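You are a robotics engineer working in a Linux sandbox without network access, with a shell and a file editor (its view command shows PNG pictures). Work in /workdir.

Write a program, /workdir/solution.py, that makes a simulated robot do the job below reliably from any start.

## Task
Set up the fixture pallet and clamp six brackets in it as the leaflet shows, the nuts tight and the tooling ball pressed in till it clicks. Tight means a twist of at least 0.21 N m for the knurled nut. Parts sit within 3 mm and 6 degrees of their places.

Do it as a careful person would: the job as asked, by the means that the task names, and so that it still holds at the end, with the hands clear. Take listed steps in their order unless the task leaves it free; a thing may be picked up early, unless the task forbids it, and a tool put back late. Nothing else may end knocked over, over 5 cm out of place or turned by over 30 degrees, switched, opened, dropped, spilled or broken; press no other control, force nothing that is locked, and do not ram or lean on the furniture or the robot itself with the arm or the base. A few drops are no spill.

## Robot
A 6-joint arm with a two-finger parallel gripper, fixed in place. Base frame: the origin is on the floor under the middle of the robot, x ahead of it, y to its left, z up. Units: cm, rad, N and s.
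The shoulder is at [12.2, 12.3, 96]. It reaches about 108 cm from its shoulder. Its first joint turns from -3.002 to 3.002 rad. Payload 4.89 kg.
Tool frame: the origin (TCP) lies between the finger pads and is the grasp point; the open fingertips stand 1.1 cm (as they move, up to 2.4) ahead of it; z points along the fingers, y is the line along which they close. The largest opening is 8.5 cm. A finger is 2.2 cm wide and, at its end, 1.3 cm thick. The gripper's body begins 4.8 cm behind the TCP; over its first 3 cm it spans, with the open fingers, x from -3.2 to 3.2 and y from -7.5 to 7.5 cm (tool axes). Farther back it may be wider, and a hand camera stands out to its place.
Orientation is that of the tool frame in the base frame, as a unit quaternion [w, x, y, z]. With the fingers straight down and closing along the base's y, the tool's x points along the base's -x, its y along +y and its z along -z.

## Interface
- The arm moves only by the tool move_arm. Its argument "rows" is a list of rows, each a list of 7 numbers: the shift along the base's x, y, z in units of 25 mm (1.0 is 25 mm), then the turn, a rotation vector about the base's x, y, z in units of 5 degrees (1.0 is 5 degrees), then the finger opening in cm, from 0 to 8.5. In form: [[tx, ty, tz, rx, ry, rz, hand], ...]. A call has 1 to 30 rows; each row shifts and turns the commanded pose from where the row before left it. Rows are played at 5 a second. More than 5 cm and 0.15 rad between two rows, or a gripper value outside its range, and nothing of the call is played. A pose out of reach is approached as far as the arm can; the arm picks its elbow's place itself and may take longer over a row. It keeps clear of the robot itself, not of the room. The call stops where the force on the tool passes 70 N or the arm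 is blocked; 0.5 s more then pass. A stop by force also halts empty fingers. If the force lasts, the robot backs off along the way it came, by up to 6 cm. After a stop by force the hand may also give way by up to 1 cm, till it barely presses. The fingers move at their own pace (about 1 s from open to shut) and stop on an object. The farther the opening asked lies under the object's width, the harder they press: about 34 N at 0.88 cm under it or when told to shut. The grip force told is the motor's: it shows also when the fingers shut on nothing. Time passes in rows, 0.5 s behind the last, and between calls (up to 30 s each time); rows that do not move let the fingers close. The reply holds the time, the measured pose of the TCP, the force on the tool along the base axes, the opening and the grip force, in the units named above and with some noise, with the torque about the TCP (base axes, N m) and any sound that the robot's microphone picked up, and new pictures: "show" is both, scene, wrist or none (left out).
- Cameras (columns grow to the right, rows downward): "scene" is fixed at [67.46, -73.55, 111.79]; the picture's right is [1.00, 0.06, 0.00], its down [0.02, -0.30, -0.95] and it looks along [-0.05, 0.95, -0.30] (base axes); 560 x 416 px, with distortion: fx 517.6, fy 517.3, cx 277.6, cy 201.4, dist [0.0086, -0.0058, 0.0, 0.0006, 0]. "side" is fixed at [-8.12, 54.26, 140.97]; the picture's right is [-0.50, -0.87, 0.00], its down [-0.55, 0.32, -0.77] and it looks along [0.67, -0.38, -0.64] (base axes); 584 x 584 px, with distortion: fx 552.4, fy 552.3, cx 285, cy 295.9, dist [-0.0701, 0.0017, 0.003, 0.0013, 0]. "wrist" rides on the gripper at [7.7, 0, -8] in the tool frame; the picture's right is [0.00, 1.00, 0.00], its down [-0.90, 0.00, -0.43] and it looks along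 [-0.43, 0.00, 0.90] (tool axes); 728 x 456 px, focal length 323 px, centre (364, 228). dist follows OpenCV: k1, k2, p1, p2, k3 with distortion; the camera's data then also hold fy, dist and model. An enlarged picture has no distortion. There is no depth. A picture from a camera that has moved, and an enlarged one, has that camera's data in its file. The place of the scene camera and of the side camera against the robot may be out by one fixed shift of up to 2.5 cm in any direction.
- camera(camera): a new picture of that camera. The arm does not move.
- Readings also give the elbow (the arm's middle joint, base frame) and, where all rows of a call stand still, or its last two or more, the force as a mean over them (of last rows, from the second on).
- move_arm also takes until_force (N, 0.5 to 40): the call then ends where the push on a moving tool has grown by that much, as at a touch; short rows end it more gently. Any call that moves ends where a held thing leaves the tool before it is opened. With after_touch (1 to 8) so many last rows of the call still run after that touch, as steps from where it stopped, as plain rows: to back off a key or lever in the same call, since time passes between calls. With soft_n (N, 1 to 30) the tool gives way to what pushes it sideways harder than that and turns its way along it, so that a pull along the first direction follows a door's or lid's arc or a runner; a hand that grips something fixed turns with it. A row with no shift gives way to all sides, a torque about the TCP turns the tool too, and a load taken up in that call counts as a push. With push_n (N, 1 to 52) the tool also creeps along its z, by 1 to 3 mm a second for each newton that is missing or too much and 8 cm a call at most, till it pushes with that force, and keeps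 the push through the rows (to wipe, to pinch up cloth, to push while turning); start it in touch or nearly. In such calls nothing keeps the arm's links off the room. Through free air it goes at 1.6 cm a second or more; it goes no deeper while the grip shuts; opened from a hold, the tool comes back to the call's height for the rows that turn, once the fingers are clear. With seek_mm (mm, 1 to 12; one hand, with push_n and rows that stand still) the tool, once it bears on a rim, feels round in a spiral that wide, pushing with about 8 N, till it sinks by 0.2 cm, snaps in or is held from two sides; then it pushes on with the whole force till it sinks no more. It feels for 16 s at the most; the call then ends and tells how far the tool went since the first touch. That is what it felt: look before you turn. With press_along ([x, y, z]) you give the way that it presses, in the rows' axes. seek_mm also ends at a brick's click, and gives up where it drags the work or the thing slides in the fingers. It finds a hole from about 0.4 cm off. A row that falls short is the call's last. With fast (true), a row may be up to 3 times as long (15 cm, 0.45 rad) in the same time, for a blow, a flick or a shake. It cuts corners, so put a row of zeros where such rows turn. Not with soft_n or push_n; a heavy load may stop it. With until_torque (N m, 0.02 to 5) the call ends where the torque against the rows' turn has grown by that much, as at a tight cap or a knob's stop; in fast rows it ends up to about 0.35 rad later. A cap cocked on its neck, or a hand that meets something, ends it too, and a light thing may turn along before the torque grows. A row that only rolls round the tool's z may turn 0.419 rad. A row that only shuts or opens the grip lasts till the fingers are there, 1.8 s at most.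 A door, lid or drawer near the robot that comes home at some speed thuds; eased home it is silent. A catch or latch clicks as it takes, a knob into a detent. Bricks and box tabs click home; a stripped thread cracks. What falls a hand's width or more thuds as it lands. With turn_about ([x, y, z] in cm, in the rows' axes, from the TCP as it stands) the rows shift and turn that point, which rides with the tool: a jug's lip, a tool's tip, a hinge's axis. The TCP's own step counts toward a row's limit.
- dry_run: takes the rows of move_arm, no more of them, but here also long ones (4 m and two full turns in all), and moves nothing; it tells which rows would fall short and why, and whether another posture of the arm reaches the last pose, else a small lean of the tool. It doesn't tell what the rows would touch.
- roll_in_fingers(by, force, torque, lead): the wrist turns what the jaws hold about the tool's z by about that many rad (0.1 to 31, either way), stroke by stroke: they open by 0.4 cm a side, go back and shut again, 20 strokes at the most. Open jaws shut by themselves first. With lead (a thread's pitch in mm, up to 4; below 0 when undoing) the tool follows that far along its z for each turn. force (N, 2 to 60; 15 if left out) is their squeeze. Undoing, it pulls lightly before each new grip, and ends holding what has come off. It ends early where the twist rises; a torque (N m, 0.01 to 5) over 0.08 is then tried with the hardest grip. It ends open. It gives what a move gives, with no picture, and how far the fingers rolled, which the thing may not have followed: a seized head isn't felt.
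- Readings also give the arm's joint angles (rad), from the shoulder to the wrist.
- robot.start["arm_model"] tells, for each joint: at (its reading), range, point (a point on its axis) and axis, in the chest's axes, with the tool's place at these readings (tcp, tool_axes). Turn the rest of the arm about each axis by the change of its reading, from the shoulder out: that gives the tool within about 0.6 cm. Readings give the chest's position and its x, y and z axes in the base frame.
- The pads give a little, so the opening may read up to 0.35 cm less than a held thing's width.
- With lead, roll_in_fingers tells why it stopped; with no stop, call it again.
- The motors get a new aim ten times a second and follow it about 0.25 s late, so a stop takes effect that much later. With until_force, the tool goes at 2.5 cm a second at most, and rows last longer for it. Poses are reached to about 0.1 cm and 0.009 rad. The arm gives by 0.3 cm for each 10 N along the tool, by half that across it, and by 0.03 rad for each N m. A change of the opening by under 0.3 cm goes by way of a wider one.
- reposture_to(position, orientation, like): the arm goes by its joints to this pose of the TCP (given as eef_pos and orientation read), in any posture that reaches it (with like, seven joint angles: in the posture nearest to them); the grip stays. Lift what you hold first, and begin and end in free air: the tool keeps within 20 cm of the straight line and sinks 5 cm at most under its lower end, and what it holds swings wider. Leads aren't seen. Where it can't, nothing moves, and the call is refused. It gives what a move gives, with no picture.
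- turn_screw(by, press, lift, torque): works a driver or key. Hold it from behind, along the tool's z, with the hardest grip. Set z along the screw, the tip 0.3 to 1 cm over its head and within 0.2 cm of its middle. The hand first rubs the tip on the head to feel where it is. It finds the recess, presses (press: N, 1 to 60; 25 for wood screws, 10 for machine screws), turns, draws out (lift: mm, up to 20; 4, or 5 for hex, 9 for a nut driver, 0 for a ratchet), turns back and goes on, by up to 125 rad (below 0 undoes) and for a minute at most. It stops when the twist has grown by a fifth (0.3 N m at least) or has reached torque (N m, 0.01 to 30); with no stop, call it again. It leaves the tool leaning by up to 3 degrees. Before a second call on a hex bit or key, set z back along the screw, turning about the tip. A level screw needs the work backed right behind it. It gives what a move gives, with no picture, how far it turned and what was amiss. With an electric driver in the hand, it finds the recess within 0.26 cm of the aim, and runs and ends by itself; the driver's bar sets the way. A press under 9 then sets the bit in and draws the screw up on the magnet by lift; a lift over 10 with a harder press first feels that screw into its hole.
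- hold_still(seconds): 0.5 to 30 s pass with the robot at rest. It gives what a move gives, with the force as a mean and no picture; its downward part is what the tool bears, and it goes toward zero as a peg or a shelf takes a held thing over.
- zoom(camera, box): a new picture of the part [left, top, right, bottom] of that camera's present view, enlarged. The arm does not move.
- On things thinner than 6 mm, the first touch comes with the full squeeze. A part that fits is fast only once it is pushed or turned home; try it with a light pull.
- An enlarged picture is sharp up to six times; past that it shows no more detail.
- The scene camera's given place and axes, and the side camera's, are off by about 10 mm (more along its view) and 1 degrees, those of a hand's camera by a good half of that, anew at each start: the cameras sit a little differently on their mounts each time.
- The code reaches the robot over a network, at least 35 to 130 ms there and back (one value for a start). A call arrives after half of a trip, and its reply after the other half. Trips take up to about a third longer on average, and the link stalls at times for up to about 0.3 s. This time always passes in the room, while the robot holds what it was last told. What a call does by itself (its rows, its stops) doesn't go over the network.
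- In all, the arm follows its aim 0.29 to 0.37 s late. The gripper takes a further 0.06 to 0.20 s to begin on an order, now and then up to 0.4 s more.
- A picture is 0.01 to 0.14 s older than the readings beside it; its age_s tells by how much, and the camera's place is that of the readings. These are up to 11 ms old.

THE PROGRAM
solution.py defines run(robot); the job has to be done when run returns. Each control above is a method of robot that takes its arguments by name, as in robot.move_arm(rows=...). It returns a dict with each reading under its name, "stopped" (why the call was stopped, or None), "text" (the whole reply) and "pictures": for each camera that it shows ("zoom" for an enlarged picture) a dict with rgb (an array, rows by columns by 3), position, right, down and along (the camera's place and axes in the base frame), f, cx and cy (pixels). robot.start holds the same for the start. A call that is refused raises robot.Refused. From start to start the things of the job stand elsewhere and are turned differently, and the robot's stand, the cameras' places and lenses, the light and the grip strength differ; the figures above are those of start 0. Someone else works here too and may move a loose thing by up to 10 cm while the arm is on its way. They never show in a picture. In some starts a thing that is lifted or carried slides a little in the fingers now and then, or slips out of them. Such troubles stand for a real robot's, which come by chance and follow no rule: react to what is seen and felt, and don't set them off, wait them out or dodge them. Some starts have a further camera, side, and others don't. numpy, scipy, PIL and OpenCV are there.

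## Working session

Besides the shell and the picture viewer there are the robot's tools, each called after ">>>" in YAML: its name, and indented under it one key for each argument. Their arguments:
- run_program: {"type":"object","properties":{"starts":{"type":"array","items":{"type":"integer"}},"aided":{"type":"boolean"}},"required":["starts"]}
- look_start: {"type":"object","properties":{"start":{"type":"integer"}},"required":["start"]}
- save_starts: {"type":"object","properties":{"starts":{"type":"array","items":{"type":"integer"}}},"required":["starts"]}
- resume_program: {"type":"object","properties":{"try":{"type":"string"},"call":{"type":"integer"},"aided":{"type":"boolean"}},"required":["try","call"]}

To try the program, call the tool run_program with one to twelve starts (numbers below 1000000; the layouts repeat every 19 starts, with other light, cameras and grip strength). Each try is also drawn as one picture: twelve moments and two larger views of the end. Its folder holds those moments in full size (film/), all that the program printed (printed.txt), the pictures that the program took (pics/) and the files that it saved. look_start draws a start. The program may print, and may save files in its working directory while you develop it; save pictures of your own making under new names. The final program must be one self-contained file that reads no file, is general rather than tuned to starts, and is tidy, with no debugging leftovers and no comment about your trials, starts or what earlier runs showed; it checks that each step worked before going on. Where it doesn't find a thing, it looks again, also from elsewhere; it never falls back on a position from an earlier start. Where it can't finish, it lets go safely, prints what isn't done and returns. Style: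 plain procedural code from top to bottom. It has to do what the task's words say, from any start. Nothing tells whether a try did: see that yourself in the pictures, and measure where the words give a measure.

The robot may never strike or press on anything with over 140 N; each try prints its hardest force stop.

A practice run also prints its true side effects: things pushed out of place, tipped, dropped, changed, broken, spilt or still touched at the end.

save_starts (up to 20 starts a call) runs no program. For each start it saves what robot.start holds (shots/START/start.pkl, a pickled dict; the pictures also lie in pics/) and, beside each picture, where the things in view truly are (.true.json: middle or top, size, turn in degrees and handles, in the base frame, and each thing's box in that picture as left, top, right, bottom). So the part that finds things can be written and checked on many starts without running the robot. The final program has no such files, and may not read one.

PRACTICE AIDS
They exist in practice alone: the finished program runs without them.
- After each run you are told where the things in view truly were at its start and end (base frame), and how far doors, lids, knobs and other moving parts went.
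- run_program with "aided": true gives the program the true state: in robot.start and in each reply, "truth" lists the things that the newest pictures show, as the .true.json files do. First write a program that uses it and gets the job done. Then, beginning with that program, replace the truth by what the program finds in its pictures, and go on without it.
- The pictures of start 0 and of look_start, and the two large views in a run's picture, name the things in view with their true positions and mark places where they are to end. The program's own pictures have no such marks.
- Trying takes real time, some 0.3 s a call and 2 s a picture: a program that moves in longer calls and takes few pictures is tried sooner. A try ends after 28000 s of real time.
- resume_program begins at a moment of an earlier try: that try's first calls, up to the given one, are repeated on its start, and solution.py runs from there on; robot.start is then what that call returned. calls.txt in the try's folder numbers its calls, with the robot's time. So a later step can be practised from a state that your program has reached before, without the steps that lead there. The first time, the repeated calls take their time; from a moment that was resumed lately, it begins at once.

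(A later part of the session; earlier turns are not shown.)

View /tmp/m.png

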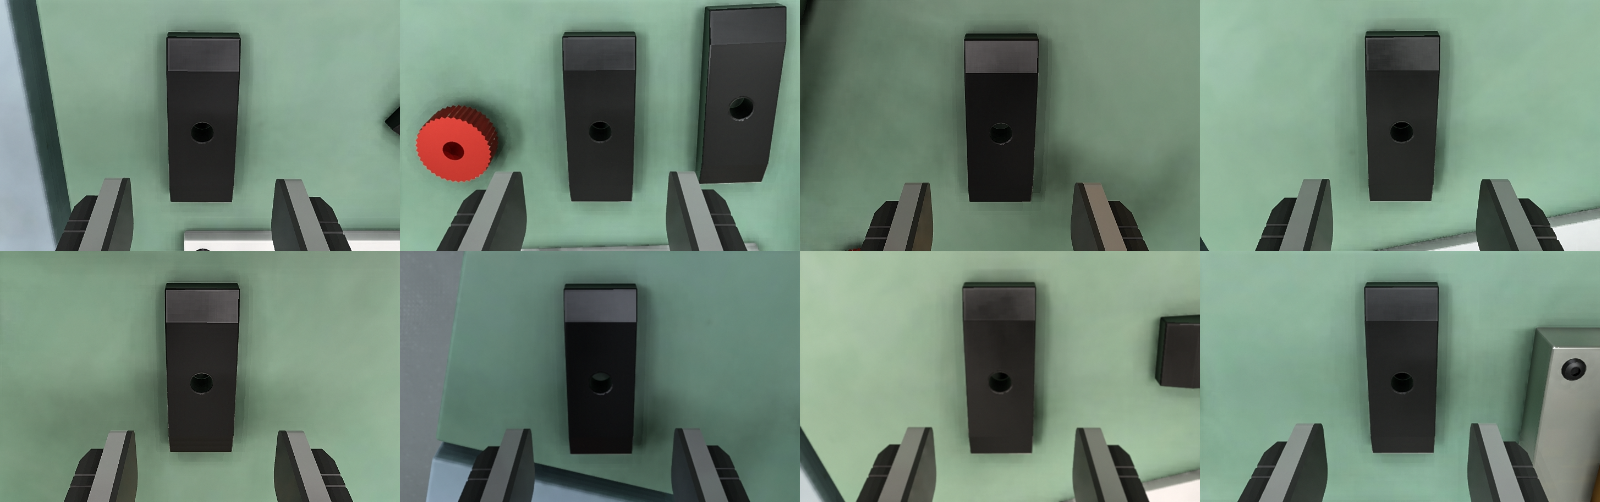

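```bash
cd /workdir && cat build.sh && wc -l src/* dev_*.py && cat src/a_head.py src/b_geom.py src/c_models.py
```

```text
#!/bin/bash
# usage: build.sh [extra dev file]
cd /workdir; cat src/*.py $@ > solution.py; python3 -m py_compile solution.py && echo built
    14 src/a_head.py
   360 src/b_geom.py
   133 src/c_models.py
   240 src/d_arm.py
   113 src/e_pallet.py
   314 src/f_survey.py
   277 src/g_pick.py
   211 src/h_place.py
    18 dev_drop.py
     3 dev_fast.py
   104 dev_log.py
    39 dev_m1.py
   102 dev_m2.py
   110 dev_m3.py
    16 dev_survey.py
  2054 total
"""Set up the fixture pallet: three nests, six brackets, three straps, washers and nuts, and the tooling ball.

Lengths are in cm and angles in rad.  A pose is a 4 x 4 matrix.  The pallet's frame has its origin at the foot of
the middle stud, x along the studs towards the datum bush, y to the back and z up.  A part's frame has its origin in
the middle of its underside.
"""
from functools import lru_cache

import cv2
import numpy as np
from scipy.optimize import least_squares
from scipy.spatial import ConvexHull
from scipy.spatial.transform import Rotation

# ---------------------------------------------------------------- poses

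UP = np.array([0.0, 0.0, 1.0])


def make_pose(shift=(0, 0, 0), turn=(0, 0, 0)):
    pose = np.eye(4)
    pose[:3, :3] = cv2.Rodrigues(np.array(turn, float))[0]
    pose[:3, 3] = shift
    return pose


def flat_pose(x, y, z, yaw=0.0):
    return make_pose((x, y, z), (0, 0, yaw))


def raised(pose, height):
    return flat_pose(0, 0, height) @ pose


def inverse(pose):
    return np.linalg.inv(pose)


def apply(pose, points):
    return np.asarray(points, float) @ pose[:3, :3].T + pose[:3, 3]


def turn_of(pose):
    return Rotation.from_matrix(pose[:3, :3]).as_rotvec()


def yaw_of(pose):
    return np.arctan2(pose[1, 0], pose[0, 0])


def shifted(pose, values):
    """The pose moved by values[:3] and turned about its own origin by values[3:], in the outer frame's axes."""
    turn = (0, 0, values[3]) if len(values) == 4 else values[3:]
    return flat_pose(*(pose[:3, 3] + values[:3])) @ make_pose(turn=turn) @ flat_pose(*-pose[:3, 3]) @ pose


def difference(pose, other):
    """The shift and turn that take the other pose to this one."""
    return np.r_[pose[:3, 3] - other[:3, 3], turn_of(pose @ inverse(other))]


def wrap(angle, period=2 * np.pi):
    return (angle + period / 2) % period - period / 2


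def unit(vectors):
    return vectors / np.maximum(np.linalg.norm(vectors, axis=-1, keepdims=True), 1e-9)


def span(a, b):
    """Distance between two points, seen from above."""
    return float(np.hypot(a[0] - b[0], a[1] - b[1]))


def best_of(scored):
    """The (score, thing) pair with the highest score."""
    return max(scored, key=lambda item: item[0])


# ---------------------------------------------------------------- wire models

def new_model(step):
    """Fixed edges, round bodies whose outline depends on the view, and convex solids that hide edges."""
    return {"step": step, "edges": [], "rods": [], "balls": [], "pieces": [], "solids": []}


def add_line(model, a, b):
    a, b = np.array(a, float), np.array(b, float)
    count = max(2, int(round(np.linalg.norm(b - a) / model["step"])))
    share = (np.arange(count)[:, None] + 1.0) / (count + 1)
    model["edges"].append((a + share * (b - a), np.tile(unit(b - a), (count, 1))))


def add_loop(model, corners):
    for a, b in zip(corners, corners[1:] + corners[:1]):
        add_line(model, a, b)


def rectangle(x0, x1, y0, y1, z):
    return [(x0, y0, z), (x1, y0, z), (x1, y1, z), (x0, y1, z)]


def add_circle(model, centre, radius, axis=2):
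    count = max(14, int(round(2 * np.pi * radius / model["step"])))
    angle = np.arange(count) * 2 * np.pi / count
    radial = np.roll(np.stack([np.cos(angle), np.sin(angle), 0 * angle], 1), axis - 2, 1)
    tangent = np.roll(np.stack([-np.sin(angle), np.cos(angle), 0 * angle], 1), axis - 2, 1)
    model["edges"].append((np.array(centre) + radius * radial, tangent))


def add_hole(model, x, y, radius, height):
    add_circle(model, (x, y, 0), radius)
    add_circle(model, (x, y, height), radius)


def solid_of(corners):
    """The convex body round some corners, as the normals and offsets of its faces."""
    faces = np.unique(ConvexHull(corners).equations.round(5), axis=0)
    return faces[:, :3], -faces[:, 3]


def add_solid(model, corners):
    model["pieces"].append(np.array(corners, float))
    model["solids"].append(solid_of(corners))


def block(x0, x1, y0, y1, z0, z1):
    return rectangle(x0, x1, y0, y1, z0) + rectangle(x0, x1, y0, y1, z1)


def prism(x, y, radius, z0, z1):
    return [(x + radius * np.cos(a), y + radius * np.sin(a), z) for a in np.arange(16) * np.pi / 8 for z in (z0, z1)]


def add_box(model, x0, x1, y0, y1, z0, z1):
    top, bottom = rectangle(x0, x1, y0, y1, z1), rectangle(x0, x1, y0, y1, z0)
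    add_loop(model, top)
    add_loop(model, bottom)
    for a, b in zip(top, bottom):
        add_line(model, a, b)
    add_solid(model, top + bottom)


def add_rod(model, x, y, radius, z0, z1, rims=()):
    model["rods"].append((x, y, radius, z0, z1))
    add_solid(model, prism(x, y, 0.995 * radius, z0, z1))
    for z in rims:
        add_circle(model, (x, y, z), radius)


def points_on(pieces, spacing):
    """The corners of some convex pieces and the points halfway between them, thinned out to a spacing."""
    points = np.vstack([((corners[:, None] + corners) / 2).reshape(-1, 3) for corners in pieces])
    return points[np.unique((points / spacing).round(), axis=0, return_index=True)[1]]


def hidden(points, eye, solids):
    """Which points have a solid between themselves and the eye."""
    result = np.zeros(len(points), bool)
    for normals, offsets in solids:
        outside = normals @ points.T - (offsets - 0.015)[:, None]
        rate = (normals @ eye - offsets + 0.015)[:, None] - outside + 1e-9
        crossing = -outside / rate
        first = np.where(rate < 0, crossing, 0).max(0, initial=0)
        result |= first < np.where(rate < 0, 1, crossing).min(0, initial=1)
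    return result


def outline(model, eye):
    """The model's edges as seen from the eye, hidden ones included: a list of (points, tangents)."""
    edges = list(model["edges"])
    for x, y, radius, z0, z1 in model["rods"]:
        count = max(2, int(round((z1 - z0) / model["step"])))
        heights = z0 + (z1 - z0) * (np.arange(count) + 1.0) / (count + 1)
        away = span(eye, (x, y))
        if away > 3 * radius:
            for side in (-1, 1):
                angle = np.arctan2(eye[1] - y, eye[0] - x) + side * np.arccos(radius / away)
                foot = np.array([x + radius * np.cos(angle), y + radius * np.sin(angle), 0])
                edges.append((foot + heights[:, None] * UP, np.tile(UP, (count, 1))))
    for centre, radius in model["balls"]:
        sight = unit(eye - centre)
        first = unit(np.cross(sight, (0.6, 0.8, 0)))
        second = np.cross(sight, first)
        angle = np.arange(40)[:, None] * np.pi / 20
        edges.append((centre + radius * (np.cos(angle) * first + np.sin(angle) * second),
                      np.cos(angle) * second - np.sin(angle) * first))
    return edges


# ---------------------------------------------------------------- pictures

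def project(view, points):
    local = (points - view["pose"][:3, 3]) @ view["pose"][:3, :3]
    return view["centre"] + view["f"] * local[..., :2] / np.maximum(local[..., 2:], 0.5)


def sight_lines(view, pixels):
    flat = (np.asarray(pixels, float) - view["centre"]) / view["f"]
    return np.concatenate([flat, np.ones_like(flat[..., :1])], -1) @ view["pose"][:3, :3].T


def on_plane(view, pixels, z):
    lines, eye = sight_lines(view, pixels), view["pose"][:3, 3]
    return eye + lines * (z - eye[2]) / np.minimum(lines[..., 2:], -1e-3)


def in_picture(view, pixels, margin):
    height, width = view["rgb"].shape[:2]
    u, v = pixels[..., 0], pixels[..., 1]
    return (u >= margin) & (v >= margin) & (u <= width - 1 - margin) & (v <= height - 1 - margin)


def mask_at(view, mask, points):
    """A mask's values at points in the room; False outside the picture."""
    pixels = project(view, points)
    spots = np.rint(pixels).astype(int)
    return in_picture(view, pixels, 0) & mask[spots[..., 1].clip(0, mask.shape[0] - 1),
                                              spots[..., 0].clip(0, mask.shape[1] - 1)]


def disc(radius):
    return cv2.getStructuringElement(cv2.MORPH_ELLIPSE, (2 * radius + 1, 2 * radius + 1))


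def silhouette(view, pieces, margin):
    """The pixels that some convex pieces cover, and a margin round them."""
    covered = np.zeros(view["rgb"].shape[:2], np.uint8)
    for corners in pieces:
        cv2.fillConvexPoly(covered, cv2.convexHull(project(view, corners).astype(np.int32)), 1)
    return cv2.dilate(covered, disc(margin)) > 0


def sample(image, pixels):
    grid = np.asarray(pixels, np.float32).reshape(len(pixels), -1, 2)
    values = cv2.remap(image, grid, None, cv2.INTER_LINEAR, borderMode=cv2.BORDER_REPLICATE)
    return values.reshape(pixels.shape[:-1] + image.shape[2:])


def tones(view):
    """The picture with its dark shades spread out, so that edges count alike on black and on bright parts."""
    if "tones" not in view:
        view["tones"] = cv2.GaussianBlur(np.sqrt(view["rgb"].astype(np.float32) + 6) * 16, (0, 0), 0.9)
    return view["tones"]


def seen_edges(view, model, pose):
    """The visible edge points in the model's frame, their pixels, and the edges' normals in the picture."""
    eye = apply(inverse(pose), view["pose"][:3, 3])
    edges = outline(model, eye)
    points, tangents = np.vstack([e[0] for e in edges]), np.vstack([e[1] for e in edges])
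    world = apply(pose, points)
    pixels = project(view, world)
    keep = in_picture(view, pixels, 4) & (np.abs(np.sum(unit(eye - points) * tangents, 1)) < 0.96)
    keep &= ~hidden(points, eye, model["solids"])
    doubtful = keep & ~mask_at(view, view["unscreened"], world)
    if doubtful.any():
        keep[doubtful] = ~hidden(world[doubtful], view["pose"][:3, 3], view["screens"])
    along = unit(project(view, apply(pose, points + 0.01 * tangents)) - pixels)
    return points[keep], pixels[keep], np.stack([-along[:, 1], along[:, 0]], 1)[keep]


def match_edges(view, pixels, normals, reach):
    """For each model point, the offset (px) along its normal to the likeliest edge, and how clear that edge is."""
    steps = np.arange(-int(reach) - 2, int(reach) + 3)
    along = np.stack([normals[:, 1], -normals[:, 0]], 1)
    grid = (pixels[:, None, None] + steps[:, None, None] * normals[:, None, None]
            + np.linspace(-2, 2, 3)[:, None] * along[:, None, None])
    profile = sample(tones(view), grid).mean(2)
    slope = np.linalg.norm(profile[:, 2:] - profile[:, :-2], axis=2) / 2
    before, here, after = slope[:, :-2], slope[:, 1:-1], slope[:, 2:]
    steps = steps[2:-2]
    merit = np.sqrt(here) * ((here >= before) & (here > after)) * np.exp(-0.7 * (steps / reach) ** 2)
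    rows, best = np.arange(len(pixels)), merit.argmax(1)
    a, b, c = before[rows, best], here[rows, best], after[rows, best]
    offset = steps[best] + np.clip((a - c) / np.minimum(2 * (a - 2 * b + c), -1e-6), -0.5, 0.5)
    return offset, np.clip((b - 1.2) / 5, 0, 1) * (merit[rows, best] > 0)


def pixels_per_cm(view, pose):
    return view["f"] / np.linalg.norm(view["pose"][:3, 3] - pose[:3, 3])


def fit_edges(model, scene_of, spread, reaches):
    """Fit parameters so that the model's edges fall on the pictures' edges.

    scene_of(parameters) gives a list of (view, pose of the model); the parameters start at zero and are expected
    within spread.  reaches (cm) says how far edges are looked for in each round.
    """
    spread = np.array(spread, float)
    values = np.zeros(len(spread))
    for reach in reaches:
        matches = []
        for view, pose in scene_of(values):
            points, pixels, normals = seen_edges(view, model, pose)
            reach_px = max(2.0, reach * pixels_per_cm(view, pose))
            offset, clear = match_edges(view, pixels, normals, reach_px) if len(points) else (np.zeros(0),) * 2
            matches.append((points, pixels + offset[:, None] * normals, normals, clear, np.full(len(points), reach_px)))

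        def misses(trial):
            return np.concatenate([np.sum((project(view, apply(pose, m[0])) - m[1]) * m[2], 1)
                                   for (view, pose), m in zip(scene_of(trial), matches)])

        clear, scale = np.concatenate([m[3] for m in matches]), 0.3 * np.concatenate([m[4] for m in matches])
        miss = misses(values)
        slopes = np.stack([(misses(values + 1e-4 * step) - miss) / 1e-4 for step in np.eye(len(values))], 1)
        change = np.zeros(len(values))
        for widen in (2.5, 1.5, 1.0, 1.0):
            weight = clear / (1 + ((miss + slopes @ change) / (widen * scale)) ** 2) ** 2 / (3 * scale) ** 2
            change = -np.linalg.solve(slopes.T @ (slopes * weight[:, None]) + np.diag(spread ** -2),
                                      slopes.T @ (weight * miss) + values / spread ** 2)
        values = values + change
    return values


def double_angle(normals):
    return np.stack([normals[:, 0] ** 2 - normals[:, 1] ** 2, 2 * normals[:, 0] * normals[:, 1]], 1)


def edge_field(view, shrink):
    """Edge directions as double-angle vectors, at 1 / shrink of the picture's size and within its focus, if any."""
    if ("field", shrink) not in view:
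        small, focus = (cv2.resize(image, None, fx=1 / shrink, fy=1 / shrink, interpolation=cv2.INTER_AREA)
                        for image in (tones(view), view.get("focus", np.ones(view["rgb"].shape[:2], np.float32))))
        gx, gy = cv2.Sobel(small, -1, 1, 0) / 8, cv2.Sobel(small, -1, 0, 1) / 8
        xx, yy, xy = (cv2.transform(product, np.ones((1, 3))) for product in (gx * gx, gy * gy, gx * gy))
        view["field", shrink] = np.dstack([xx - yy, 2 * xy]) * (focus / (xx + yy + 40))[..., None]
    return view["field", shrink]


def agreement(view, model, pose, slack=0.05):
    """The share of the model's visible edge points that have an edge of the right direction within slack."""
    points, pixels, normals = seen_edges(view, model, pose)
    if len(points) < 12:
        return 0.0
    slack_px = max(1.0, slack * pixels_per_cm(view, pose))
    offset, clear = match_edges(view, pixels, normals, slack_px + 2)
    found = sample(edge_field(view, 1), pixels + offset[:, None] * normals)
    parallel = np.sum(unit(found) * double_angle(normals), 1) > 0.5
    return float(np.mean(np.minimum(2 * clear, 1) * (np.abs(offset) < slack_px) * parallel))


def slide_scores(view, model, pose, shifts, step):
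    """How well the model's edges suit the picture after each of many shifts, which lie about step apart."""
    points, _, normals = seen_edges(view, model, pose)
    if len(points) < 12:
        return np.zeros(len(shifts))
    shrink, some = max(1, int(round(step * pixels_per_cm(view, pose)))), slice(None, None, 1 + len(points) // 160)
    local = apply(inverse(view["pose"]) @ pose, points[some]).T.astype(np.float32)
    moves = (shifts @ view["pose"][:3, :3]).T.astype(np.float32)
    scale = np.float32(view["f"] / shrink) / (local[2] + moves[2][:, None])
    u, v = ((local[k] + moves[k][:, None]) * scale + np.float32((view["centre"][k] + 0.5) / shrink - 0.5) for k in (0, 1))
    found = cv2.remap(edge_field(view, shrink), u, v, cv2.INTER_NEAREST).reshape(len(shifts), -1)
    return found @ double_angle(normals[some]).ravel().astype(np.float32) / local.shape[1]


def search(views, model, pose, radius, turns, step):
    """Slide the model by up to radius and turn it about the vertical; gives the best (score, pose)."""
    ticks = np.arange(-np.ceil(radius / step), np.ceil(radius / step) + 1) * step
    shifts = np.stack(np.meshgrid(ticks, ticks, 0), -1).reshape(-1, 3)
    shifts = shifts[np.linalg.norm(shifts, axis=1) <= radius + step / 2]
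    middle, fits = flat_pose(*apply(pose, model["middle"])), []
    for turn in turns:
        turned = middle @ flat_pose(0, 0, 0, turn) @ inverse(middle) @ pose
        scores = np.mean([slide_scores(view, model, turned, shifts, step) for view in views], 0)
        fits.append((scores.max(), flat_pose(*shifts[scores.argmax()]) @ turned))
    return best_of(fits)


def refine(views, model, pose, spread, reaches):
    """The pose that fits best; spread is how far it may shift (3 values) and turn (1 or 3 values)."""
    return shifted(pose, fit_edges(model, lambda v: [(view, shifted(pose, v)) for view in views], spread, reaches))


# ---------------------------------------------------------------- the parts, as made

BENCH_HEIGHT = 74.0     # only a first guess: the pallet's measured height replaces it
PALLET = (-16.4, 16.4, -5.22, 7.62, -2.2, 0.0)
STUDS = (-9.6, 0.0, 9.6)
STUD_TOP = 6.3
BUSH = (4.8, 6.0, 1.6)


def pallet_model():
    model = new_model(0.3)
    add_loop(model, rectangle(*PALLET[:4], 0))
    add_solid(model, block(*PALLET))
    for x in STUDS:
        add_rod(model, x, 0, 0.378, 0, STUD_TOP - 0.1, [0])
        add_circle(model, (x, 0, STUD_TOP), 0.275)
        for y in (-2.8, 2.8):
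            add_rod(model, x, y, 0.29, 0, 0.5, [0])
    add_rod(model, *BUSH[:2], 1.0, 0, BUSH[2], [0, BUSH[2]])
    add_circle(model, BUSH, 0.5)
    for x in (-15.6, 15.6):
        for y in (-4.4, 6.8):
            add_circle(model, (x, y, 0.02), 0.435)
    return dict(model, middle=np.array([0, 1.2, 0]))


def nest_model():
    model = new_model(0.2)
    add_box(model, -4.19, 4.19, -3.88, 3.88, 0, 1.2)
    add_rod(model, 0, 0, 0.9, 1.2, 3.35, [1.2, 3.35])
    add_hole(model, 0, 0, 0.45, 3.4)
    for side in (-1, 1):
        add_hole(model, 0, 2.8 * side, 0.32, 1.2)
        add_loop(model, rectangle(1.04 * side, 3.76 * side, -3.46, 3.46, 1.2))
    return dict(model, middle=np.array([0, 0, 1.2]))


def bracket_model():
    """The big bore is at the +y end."""
    model = new_model(0.15)
    add_box(model, -1.195, 1.195, -3.29, 3.29, 0, 0.7)
    add_box(model, -0.685, 0.685, 1.9, 2.89, 3.28, 3.6)
    add_box(model, -0.685, 0.685, -2.89, -1.9, 3.28, 3.6)
    add_solid(model, block(-0.4, 0.4, -2.8, 2.8, 0.7, 3.0))
    for x in (-0.4, 0.4):
        add_line(model, (x, -1.6, 3.0), (x, 1.6, 3.0))
        add_line(model, (x, -2.8, 0.7), (x, 2.8, 0.7))
    return dict(model, middle=np.array([0, 0, 1.6]))


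def bores_model():
    """Only the bracket's two bores: they tell its ends apart."""
    model = dict(bracket_model(), step=0.1, edges=[])
    for x in (-0.4, 0.4):
        add_circle(model, (x, 1.7, 1.9), 0.8, 0)
        add_circle(model, (x, -1.2, 1.8), 0.3, 0)
    return model


def strap_model():
    model = new_model(0.15)
    add_loop(model, rectangle(-3.79, 3.79, -1.38, 1.38, 0))
    add_loop(model, rectangle(-2.6, 2.6, -1.38, 1.38, 1.2))
    add_hole(model, 0, 0, 0.5, 1.2)
    for end in (-1, 1):
        add_line(model, (3.79 * end, -1.38, 0.8), (3.79 * end, 1.38, 0.8))
        for y in (-1.38, 1.38):
            add_line(model, (3.79 * end, y, 0.8), (2.6 * end, y, 1.2))
            add_line(model, (3.79 * end, y, 0), (3.79 * end, y, 0.8))
    add_solid(model, block(-3.79, 3.79, -1.38, 1.38, 0, 0.8) + rectangle(-2.6, 2.6, -1.38, 1.38, 1.2))
    return dict(model, middle=np.array([0, 0, 0.6]))


def washer_model():
    model = new_model(0.1)
    add_rod(model, 0, 0, 1.2, 0.03, 0.57, [0.03, 0.57])
    add_hole(model, 0, 0, 0.445, 0.6)
    return dict(model, middle=np.array([0, 0, 0.3]))


def nut_model():
    model = new_model(0.1)
    add_rod(model, 0, 0, 1.47, 0.6, 1.8, [0.6, 1.8])
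    add_rod(model, 0, 0, 0.9, 0, 0.6, [0])
    add_hole(model, 0, 0, 0.425, 1.8)
    return dict(model, middle=np.array([0, 0, 1.2]))


def ball_model():
    model = new_model(0.1)
    add_solid(model, prism(0, 0, 0.25, 0, 0.14))
    add_rod(model, 0, 0, 0.392, 0.14, 1.3, [0.14])
    add_rod(model, 0, 0, 0.795, 1.3, 2.43, [1.3, 2.43])
    add_circle(model, (0, 0, 2.5), 0.735)
    add_rod(model, 0, 0, 0.3, 2.5, 3.1)
    model["balls"].append((np.array([0, 0, 3.63]), 0.623))
    add_solid(model, prism(0, 0, 0.6, 3.5, 3.76) + prism(0, 0, 0.3, 3.1, 4.15))
    return dict(model, middle=np.array([0, 0, 2.2]))


MODELS = {"pallet": pallet_model(), "nest": nest_model(), "bracket": bracket_model(), "strap": strap_model(),
          "washer": washer_model(), "nut": nut_model(), "ball": ball_model(), "bores": bores_model()}
SIZE = {"nest": (8.4, 7.8, 3.4), "bracket": (2.4, 6.6, 3.6), "strap": (7.6, 2.76, 1.2), "washer": (2.4, 2.4, 0.6),
        "nut": (3.0, 3.0, 1.8), "ball": (1.6, 1.6, 4.3)}
POINTS = {kind: points_on(MODELS[kind]["pieces"], 0.5) for kind in SIZE}
ROUND = ("washer", "nut", "ball")


def middle_of(kind, pose):
    return apply(pose, MODELS[kind]["middle"])


def underside(kind, pose):
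    """The height of a part's lowest point."""
    return min(apply(pose, corners)[:, 2].min() for corners in MODELS[kind]["pieces"])


def upright(pose):
    return pose[2, 2] > 0.9999


def turned_over(kind, pose):
    return pose @ make_pose((0, 0, SIZE[kind][2]), (np.pi, 0, 0))


def resting_pose(kind, pose, side, height):
    """The pose turned about the part's middle until a side of it is down, with that side at a height."""
    down, middle = pose[:3, :3] @ side, flat_pose(*middle_of(kind, pose))
    turn = unit(np.cross(UP, down)) * np.arccos(np.clip(-down[2], -1, 1))
    pose = middle @ make_pose(turn=turn) @ inverse(middle) @ pose
    return raised(pose, height - underside(kind, pose))
```

```bash
cd /workdir && cat src/d_arm.py src/e_pallet.py
```

```text
# ---------------------------------------------------------------- the arm and the hand

OPEN = 8.5
LOW_WAY, HIGH_WAY = 6.3, 12.0   # above the bench: the hand and its load clear any loose part, or the full pallet
CAMERA_PITCH = np.radians(25.5)
CAMERA_MOUNT = make_pose((7.7, 0, -8), (0, -CAMERA_PITCH, 0)) @ flat_pose(0, 0, 0, np.pi / 2)


def finger_reach(gap):
    """How far the fingertips stand ahead of the TCP: they swing on 5.7 cm links."""
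    return 2.4 - 5.715 + np.sqrt(5.715 ** 2 - (gap / 2 - 0.62) ** 2)


def hand_pieces(gap):
    """The corners of the hand's convex pieces, in the tool frame."""
    tip, half = finger_reach(gap), gap / 2
    inner, outer = (half + 0.65, tip - 4.35), (half + 2.44, tip - 5.0)

    def rounded(*pivots):
        return [(y + 0.7 * np.cos(a), z + 0.7 * np.sin(a)) for y, z in pivots for a in np.arange(8) * np.pi / 4]

    shapes = [(1.15, [(half - 0.03, tip + 0.04), (half + 0.8, tip + 0.04), (half + 0.8, tip - 3.8), (half - 0.03, tip - 3.8)]),
              (0.8, [(half + 0.7, tip - 0.1), (half + 1.4, tip - 0.7), (half + 1.7, tip - 3.8), (half + 0.7, tip - 3.8)]),
              (0.8, rounded(inner, outer)), (2.0, rounded((1.27, -7.65), inner)), (1.4, rounded((6.7, -3.9), (6.2, -8.7)))]
    pieces = [np.array([(x, side * y, z) for y, z in shape for x in (-width, width)])
              for width, shape in shapes for side in (-1, 1)]
    return pieces + [np.array(rectangle(-1.4, 1.4, -2.5, 2.5, -4.8) + rectangle(-3.3, 3.3, -4.4, 4.4, -7.0)
                              + rectangle(-3.8, 3.8, -4.4, 4.4, -14))]


@lru_cache
def hand_points(gap):
    """Points on the fingers, the hand, the camera, the box opposite it and the wrist, to test for room."""
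    pieces, tip = hand_pieces(gap), finger_reach(gap)
    tips = [np.array(block(-1.1, 1.1, side * gap / 2, side * (gap / 2 + 1.3), tip - 1, tip)) for side in (-1, 1)]
    body = [np.array(corners) for corners in (block(3, 10.5, -5, 5, -13, -6.3), block(-7.5, -3, -3.5, 3.5, -15, -8),
                                              block(-5.5, 5.5, -5.5, 5.5, -30, -15))]
    return np.vstack([points_on(tips + pieces[:4], 0.4), points_on(pieces[4:] + body, 1.0)])


def tool_pose(position, heading, lean=0.0):
    """Fingers down, with the hand camera facing along heading; lean swings the fingers that way."""
    return flat_pose(*position, heading) @ make_pose(turn=(0, np.pi - lean, 0))


def arm_lengths(start):
    arm = start["arm_model"]
    points, axes = np.array(arm["point"]), np.array(arm["axis"])
    flat = points - np.outer((points - points[0]) @ axes[1], axes[1])
    return {"shoulder": points[0] + start["chest position"], "offset": (points[6] - points[0]) @ axes[1],
            "limbs": np.linalg.norm(flat[3] - flat[1]) + np.linalg.norm(flat[4] - flat[3]),
            "wrist": np.linalg.norm(np.cross(flat[6] - flat[4], axes[6])),
            "hand": (np.array(arm["tcp"]) - points[5]) @ axes[6], "roll": arm["range"][6][1]}


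def wrist_frame(cell, pose):
    """For a tool pose: the forearm's end as seen from the shoulder, and the ways across the arm and along the wrist."""
    arm = cell["arm"]
    centre = pose[:3, 3] - arm["hand"] * pose[:3, 2] - arm["shoulder"]
    bearing = np.arctan2(centre[1], centre[0]) - np.arcsin(min(1.0, arm["offset"] / np.hypot(*centre[:2])))
    across = np.array([-np.sin(bearing), np.cos(bearing), 0])
    outward = unit(np.cross(pose[:3, 2], across))
    return centre - arm["wrist"] * outward, across, outward


def posture(cell, pose):
    """For a tool pose: the length that the arm has to spare, and the angle of its last joint."""
    end, across, outward = wrist_frame(cell, pose)
    spare = cell["arm"]["limbs"] - np.linalg.norm(end - cell["arm"]["offset"] * across)
    return spare, np.arctan2(outward @ pose[:3, 1], -outward @ pose[:3, 0])


def forearm_points(cell, pose):
    """Points under the forearm's end, which comes low when the tool leans far."""
    end, across, _ = wrist_frame(cell, pose)
    steps = [(a, b, c) for a in (4, -2, -8, -14, -19) for b, c in ((0, -6), (4.5, -4), (-4.5, -4), (-12, -2))]
    return cell["arm"]["shoulder"] + end + np.array(steps) @ np.array([across, np.cross(across, UP), UP])


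def reachable(cell, pose, spare=1.0):
    length, roll = posture(cell, pose)
    return length > spare and abs(roll) < cell["arm"]["roll"] - 0.1


def bearing_of(cell, point):
    """The direction from the arm's axis to a point."""
    away = np.asarray(point[:2]) - cell["arm"]["shoulder"][:2]
    return np.arctan2(away[1], away[0])


def note(cell, reply):
    """Keep a reply's readings."""
    w, x, y, z = reply["orientation"]
    cell["tool"] = make_pose(reply["eef_pos"], Rotation.from_quat([x, y, z, w]).as_rotvec())
    cell["reply"], cell["gap"] = reply, reply["finger_gap"]
    cell["heard"] += "".join(line for line in reply["text"].splitlines() if line.startswith("heard"))
    return reply


def rows_between(cell, start, goal, stride):
    """Poses from start to goal; the hand rolls the way round that its last joint allows."""
    first, last = posture(cell, start)[1], posture(cell, goal)[1]
    roll = last - first
    swing = turn_of(goal @ flat_pose(0, 0, 0, -roll) @ inverse(start))
    if abs(roll) < 0.5:
        roll, swing = 0.0, turn_of(goal @ inverse(start))
    shift = goal[:3, 3] - start[:3, 3]
    count = int(max(1, np.ceil(np.linalg.norm(shift) / stride), np.ceil((abs(roll) + np.linalg.norm(swing)) / 0.14)))
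    poses = []
    for share in np.arange(1, count + 1) / count:
        pose = make_pose(turn=share * swing) @ start @ flat_pose(0, 0, 0, share * roll)
        pose[:3, 3] = start[:3, 3] + share * shift
        poses.append(pose)
    return poses


def move(cell, goals, opening=None, stride=4.0, rest=0, **options):
    """Move the tool through the goal poses; gives the reason if the move was stopped."""
    if opening is not None:
        cell["opening"] = float(np.clip(opening, 0, OPEN))
    poses = [cell["aim"]]
    for goal in goals:
        if np.abs(goal - poses[-1]).max() > 1e-4:
            poses += rows_between(cell, poses[-1], goal, stride)
    poses += poses[-1:] * rest
    for first in range(0, len(poses) - 1, 30):
        part = poses[first:first + 31]
        rows = [[*((b[:3, 3] - a[:3, 3]) / 2.5).tolist(), *(np.degrees(turn_of(b @ inverse(a))) / 5).tolist(),
                 cell["opening"]] for a, b in zip(part, part[1:])]
        reply = note(cell, cell["robot"].move_arm(rows=rows, show="none", **options))
        cell["aim"] = part[-1]
        if reply["stopped"] or np.abs(difference(cell["aim"], cell["tool"]) * (1, 1, 1, 15, 15, 15)).max() > 0.3:
            cell["aim"] = cell["tool"]
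        if reply["stopped"]:
            return reply["stopped"]
    return None


def settle(cell, goal):
    """Correct what the readings show to be left of the way to the goal."""
    for _ in range(5):
        miss = difference(goal, cell["tool"])
        if (np.abs(miss) < (0.06, 0.06, 0.1, 0.008, 0.008, 0.008)).all():
            return
        cell["aim"] = shifted(goal, -0.7 * miss)
        if move(cell, [goal], rest=1, until_force=10):
            return


def clear_height(cell, heights, pose):
    """How high the tool has to be for the hand and its load to pass over a map of heights."""
    points, grasp = [hand_points(OPEN), hand_points(0.0)], cell["grasp"]
    if grasp:
        points.append(apply(grasp["held"], POINTS[grasp["kind"]]))
    points = apply(pose, np.vstack(points))
    above = points[:, 2] - cell["bench"]
    lift = (np.maximum(grid_values(cell, heights, points) + 2, LOW_WAY) - above).max()
    return pose[2, 3] + max(0.0, min(lift, HIGH_WAY - above.min()))


def travel(cell, goal, opening=None):
    """Go to a pose over whatever stands on the way; behind the pallet, by the leaflet, go straight in and out."""
    path, corners = [cell["aim"]], []
    if span(path[0][:3, 3], goal[:3, 3]) > 10:
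        behind = [max(0.0, apply(inverse(cell["pallet"]), pose[:3, 3])[1] - 16) for pose in (path[0], goal)]
        corners = [flat_pose(*(-far * cell["pallet"][:3, 1])) @ pose for far, pose in zip(behind, (path[0], goal)) if far > 0]
    for corner in corners + [goal]:
        path += rows_between(cell, path[-1], corner, 3.5)
    heights = cv2.dilate(np.max([known_heights(cell), cell["others"]], 0), disc(int(3 / GRID)))
    needed, steps = np.array([clear_height(cell, heights, pose) for pose in path]), np.arange(len(path))
    levels = (needed - 2.0 * (np.abs(steps - steps[:, None]) - 1).clip(0)).max(1)
    path = [raised(pose, level - pose[2, 3]) for pose, level in zip(path, levels)]
    return move(cell, path[:1], opening, 2.5) or move(cell, path, stride=4.5) or move(cell, [goal], stride=2.5, rest=1)


# ---------------------------------------------------------------- the hand camera

def add_screens(view, pieces):
    """Note the things that stand in a picture's way."""
    view["screens"] = view.get("screens", []) + [solid_of(corners) for corners in pieces]
    view["unscreened"] = view.get("unscreened", True) & ~silhouette(view, pieces, 3)
    view.setdefault("clear", view["unscreened"])


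def make_view(cell, picture, on_hand=True):
    axes = Rotation.from_matrix(np.array([picture["right"], picture["down"], picture["along"]]).T)
    told = make_pose(picture["position"], axes.as_rotvec())
    view = {"rgb": np.ascontiguousarray(picture["rgb"]), "f": picture["f"], "pose": told,
            "centre": np.array([picture["cx"], picture["cy"]]) - 0.5, "gains": cell["gains"]}
    if on_hand:
        view["tool"] = flat_pose(*cell["offset"]) @ told @ inverse(CAMERA_MOUNT)
        view["pose"] = view["tool"] @ cell["mount"]
        add_screens(view, [apply(view["tool"], corners) for corners in hand_pieces(cell["gap"])])
    return view


def wide_view(cell):
    return make_view(cell, cell["robot"].camera(camera="wrist")["pictures"]["wrist"])


def close_view(cell, point, radius):
    """An enlarged picture that shows radius round a point."""
    lens = dict(cell["lens"], pose=cell["tool"] @ cell["mount"])
    height, width = lens["rgb"].shape[:2]
    half = np.clip(radius * pixels_per_cm(lens, flat_pose(*point)), height / 12, height / 2) * np.array([width / height, 1])
    middle = np.clip(project(lens, point), half, (width, height) - half)
    box = [int(round(edge)) for edge in (*(middle - half), *(middle + half))]
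    return make_view(cell, cell["robot"].zoom(camera="wrist", box=box)["pictures"]["zoom"])


def looking_at(point, distance, heading, lean):
    """The tool pose that puts a point in the middle of the hand camera's picture."""
    pose = tool_pose((0, 0, 0), heading, lean)
    pose[:3, 3] = np.asarray(point) - apply(pose @ CAMERA_MOUNT, (0, 0, distance))
    return pose


def viewpoint(cell, point, distance, lean, turn=0.0):
    """A pose that looks at a point from the robot's side, turned aside; it leans out where the arm is too short."""
    for share in np.linspace(0, 1, 25):
        heading = bearing_of(cell, point) + turn * (1 - 0.8 * share)
        pose = looking_at(point, distance, heading, lean + share * (0.9 - lean))
        if reachable(cell, pose, 2):
            break
    return pose


def open_cell(robot):
    """The state that all steps share."""
    start = robot.start
    cell = {"robot": robot, "arm": arm_lengths(start), "mount": CAMERA_MOUNT, "offset": np.zeros(3), "gains": None,
            "opening": OPEN, "grasp": None, "heard": "", "placed": [], "loose": [], "surveys": 0,
            "others": np.full(GRID_SHAPE, HIGH_WAY, np.float32)}
    note(cell, start)
    cell["aim"] = cell["tool"]
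    cell["offset"] = cell["tool"][:3, 3] - make_view(cell, start["pictures"]["wrist"])["tool"][:3, 3]
    cell["lens"] = make_view(cell, start["pictures"]["wrist"])
    return cell


# ---------------------------------------------------------------- colours

def balance(picture):
    """The gains that give the green bench in a picture its usual colour and brightness."""
    rgb = cv2.blur(picture, (5, 5)).reshape(-1, 3)[::7].astype(float)
    greenness = 1 - (rgb[:, 0] + rgb[:, 2] + 16) / (2 * rgb[:, 1] + 16)
    bench = rgb[(greenness > 0.09) & (greenness < 0.25) & (rgb[:, 1] > 70) & (rgb[:, 1] >= rgb.max(1))]
    return np.array([128, 157, 136]) / np.median(bench, 0) if len(bench) > 500 else np.ones(3)


def colours(view):
    """Masks of the picture's colours."""
    if "colours" not in view:
        gains = balance(view["rgb"]) if view["gains"] is None else view["gains"]
        rgb = cv2.GaussianBlur((view["rgb"] * gains).astype(np.float32), (0, 0), 0.7)
        red, green, blue = (rgb[..., k] + 8 for k in range(3))
        masks = {"green": (green > 1.08 * red) & (green > 1.04 * blue) & (green > 0.55 * (red + blue)) & (green > 65),
                 "blue": (red < np.where(blue > 145, 0.9, 0.66) * blue) & (green < 1.02 * blue) & (blue > 75),
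                 "red": (green < 0.58 * red) & (green - blue < 0.2 * red) & (red > 35),
                 "orange": (blue < 0.52 * red) & (green - blue >= 0.2 * red) & (red > green) & (red > 45)}
        masks["grey"] = ~(masks["green"] | masks["blue"] | masks["red"] | masks["orange"])
        masks["light"] = masks["grey"] & (green > 122)
        masks["dark"] = masks["grey"] & (green < 140)
        even = cv2.morphologyEx(green, cv2.MORPH_GRADIENT, disc(1)) < 0.11 * green
        masks["bare"] = (masks["green"] | masks["blue"]) & even
        masks["shiny"] = ~(masks["bare"] | masks["red"] | masks["orange"])
        view["colours"] = masks
    return view["colours"]


# ---------------------------------------------------------------- finding the pallet and calibrating the camera

def spot_pallet(cell, view):
    """The pallet's pose in a picture taken from high above, or None."""
    eye, scale = view["pose"][:3, 3], 3
    ticks = np.arange(-70 * scale, 70 * scale) / scale
    ground = np.stack([*np.meshgrid(eye[0] + ticks, eye[1] + ticks), np.full((len(ticks),) * 2, BENCH_HEIGHT + 2.2)], -1)
    grey = mask_at(view, colours(view)["grey"], ground).astype(np.uint8)
    fits = [(0.6, None)]
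    for width in (2, 4):
        plates = cv2.morphologyEx(cv2.medianBlur(grey, 7), cv2.MORPH_OPEN, disc(width * scale))
        for contour in cv2.findContours(plates, cv2.RETR_EXTERNAL, cv2.CHAIN_APPROX_SIMPLE)[0]:
            (u, v), sides, angle = cv2.minAreaRect(contour)
            if not (26 < max(sides) / scale < 44 and 10 < min(sides) / scale < 19):
                continue
            middle = ground[int(v), int(u)]
            yaw = np.radians(angle if sides[0] > sides[1] else angle + 90)
            if np.sin(bearing_of(cell, middle) - yaw) < 0:
                yaw += np.pi
            for size in (1.0, (PALLET[3] - PALLET[2]) * scale / min(sides)):
                pose = flat_pose(*(eye + size * (middle - eye)), yaw) @ flat_pose(*-MODELS["pallet"]["middle"])
                pose = search([view], MODELS["pallet"], pose, 4, np.radians(np.arange(-8, 9, 2)), 0.3)[1]
                pose = refine([view], MODELS["pallet"], pose, (2, 2, 3, 0.05), (1.2, 0.8, 0.6, 0.4, 0.3))
                fits.append((agreement(view, MODELS["pallet"], pose, 0.2), pose))
    return best_of(fits)[1]


def find_pallet(cell):
    """Look down where the scene camera shows the orange nests, then all along the space in front of the robot."""
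    scene = make_view(cell, cell["robot"].start["pictures"]["scene"], on_hand=False)
    rows, columns = np.nonzero(cv2.erode(colours(scene)["orange"].astype(np.uint8), disc(1)))
    places = [cell["tool"][:2, 3]] + [62 * np.array([np.cos(a), np.sin(a)]) for a in (0.4, 0.0, 0.8, -0.4, 1.2, -0.8)]
    if len(rows) > 30:
        places.insert(0, np.median(on_plane(scene, np.stack([columns, rows], 1), BENCH_HEIGHT + 1.2), 0)[:2])
    for place in places:
        place = place * np.clip(np.hypot(*place) - 8, 48, 66) / np.hypot(*place)
        move(cell, [looking_at((*place, BENCH_HEIGHT), 52, bearing_of(cell, place), -CAMERA_PITCH)], OPEN, rest=1)
        view = wide_view(cell)
        pose = spot_pallet(cell, view)
        if pose is not None:
            cell["gains"] = balance(view["rgb"])
            return pose
    return None


def calibrate(cell, pallet):
    """Fit the pallet's pose and the hand camera's true mount to pictures from several sides; True if they agree."""
    model, views, marks, gaps = MODELS["pallet"], [], [], []
    corners = np.array(rectangle(-10, 10, -4, 6, 0) + [(x, 0, STUD_TOP) for x in STUDS])
    for x, distance, heading, lean, radius in ((0, 36, 0, -0.6, 12), (0, 30, 0, 0.35, 11), (4.8, 22, 1.3, 0, 9),
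                                               (4.8, 19, 0, 0, 7), (-1, 22, -1.4, 0, 9)):
        point = apply(pallet, (x, 1.2, 2))
        move(cell, [looking_at(point, distance, yaw_of(pallet) + np.pi / 2 + heading, lean)], rest=2)
        view = close_view(cell, point, radius)
        pose = search([view], model, pallet, 2.5, np.radians([-2, -1, 0, 1, 2]), 0.2)[1]
        pose = refine([view], model, pose, (1, 1, 2, 0.02, 0.02, 0.02), (0.8, 0.6, 0.4, 0.3, 0.2, 0.1))
        gaps.append(cell["tool"][:3, 3] - view["tool"][:3, 3])
        if agreement(view, model, pose, 0.08) > 0.55:
            views.append(view)
            marks.append(project(view, apply(pose, corners)))
    if len(views) < 4:
        return False

    def scene_of(values):
        mount = cell["mount"] @ make_pose(values[4:7], values[7:])
        return [(dict(view, pose=view["tool"] @ mount), shifted(pallet, values[:4])) for view in views]

    def misses(values):
        return np.concatenate([(project(view, apply(pose, corners)) - mark).ravel()
                               for (view, pose), mark in zip(scene_of(values), marks)])

    rough = least_squares(misses, np.zeros(10), loss="soft_l1").x
    values = rough + fit_edges(model, lambda v: scene_of(rough + v), [1, 1, 1, 0.05, 1, 1, 1, 0.03, 0.03, 0.03],
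                               (0.25, 0.15, 0.1, 0.07, 0.07))
    if np.median([agreement(view, model, pose, 0.08) for view, pose in scene_of(values)]) < 0.65:
        return False
    cell["pallet"] = flat_pose(*np.mean(gaps, 0)) @ shifted(pallet, values[:4])
    cell["offset"] = cell["offset"] + np.mean(gaps, 0)
    cell["mount"] = cell["mount"] @ make_pose(values[4:7], values[7:])
    cell["bench"] = cell["pallet"][2, 3] + PALLET[4]
    return True
```

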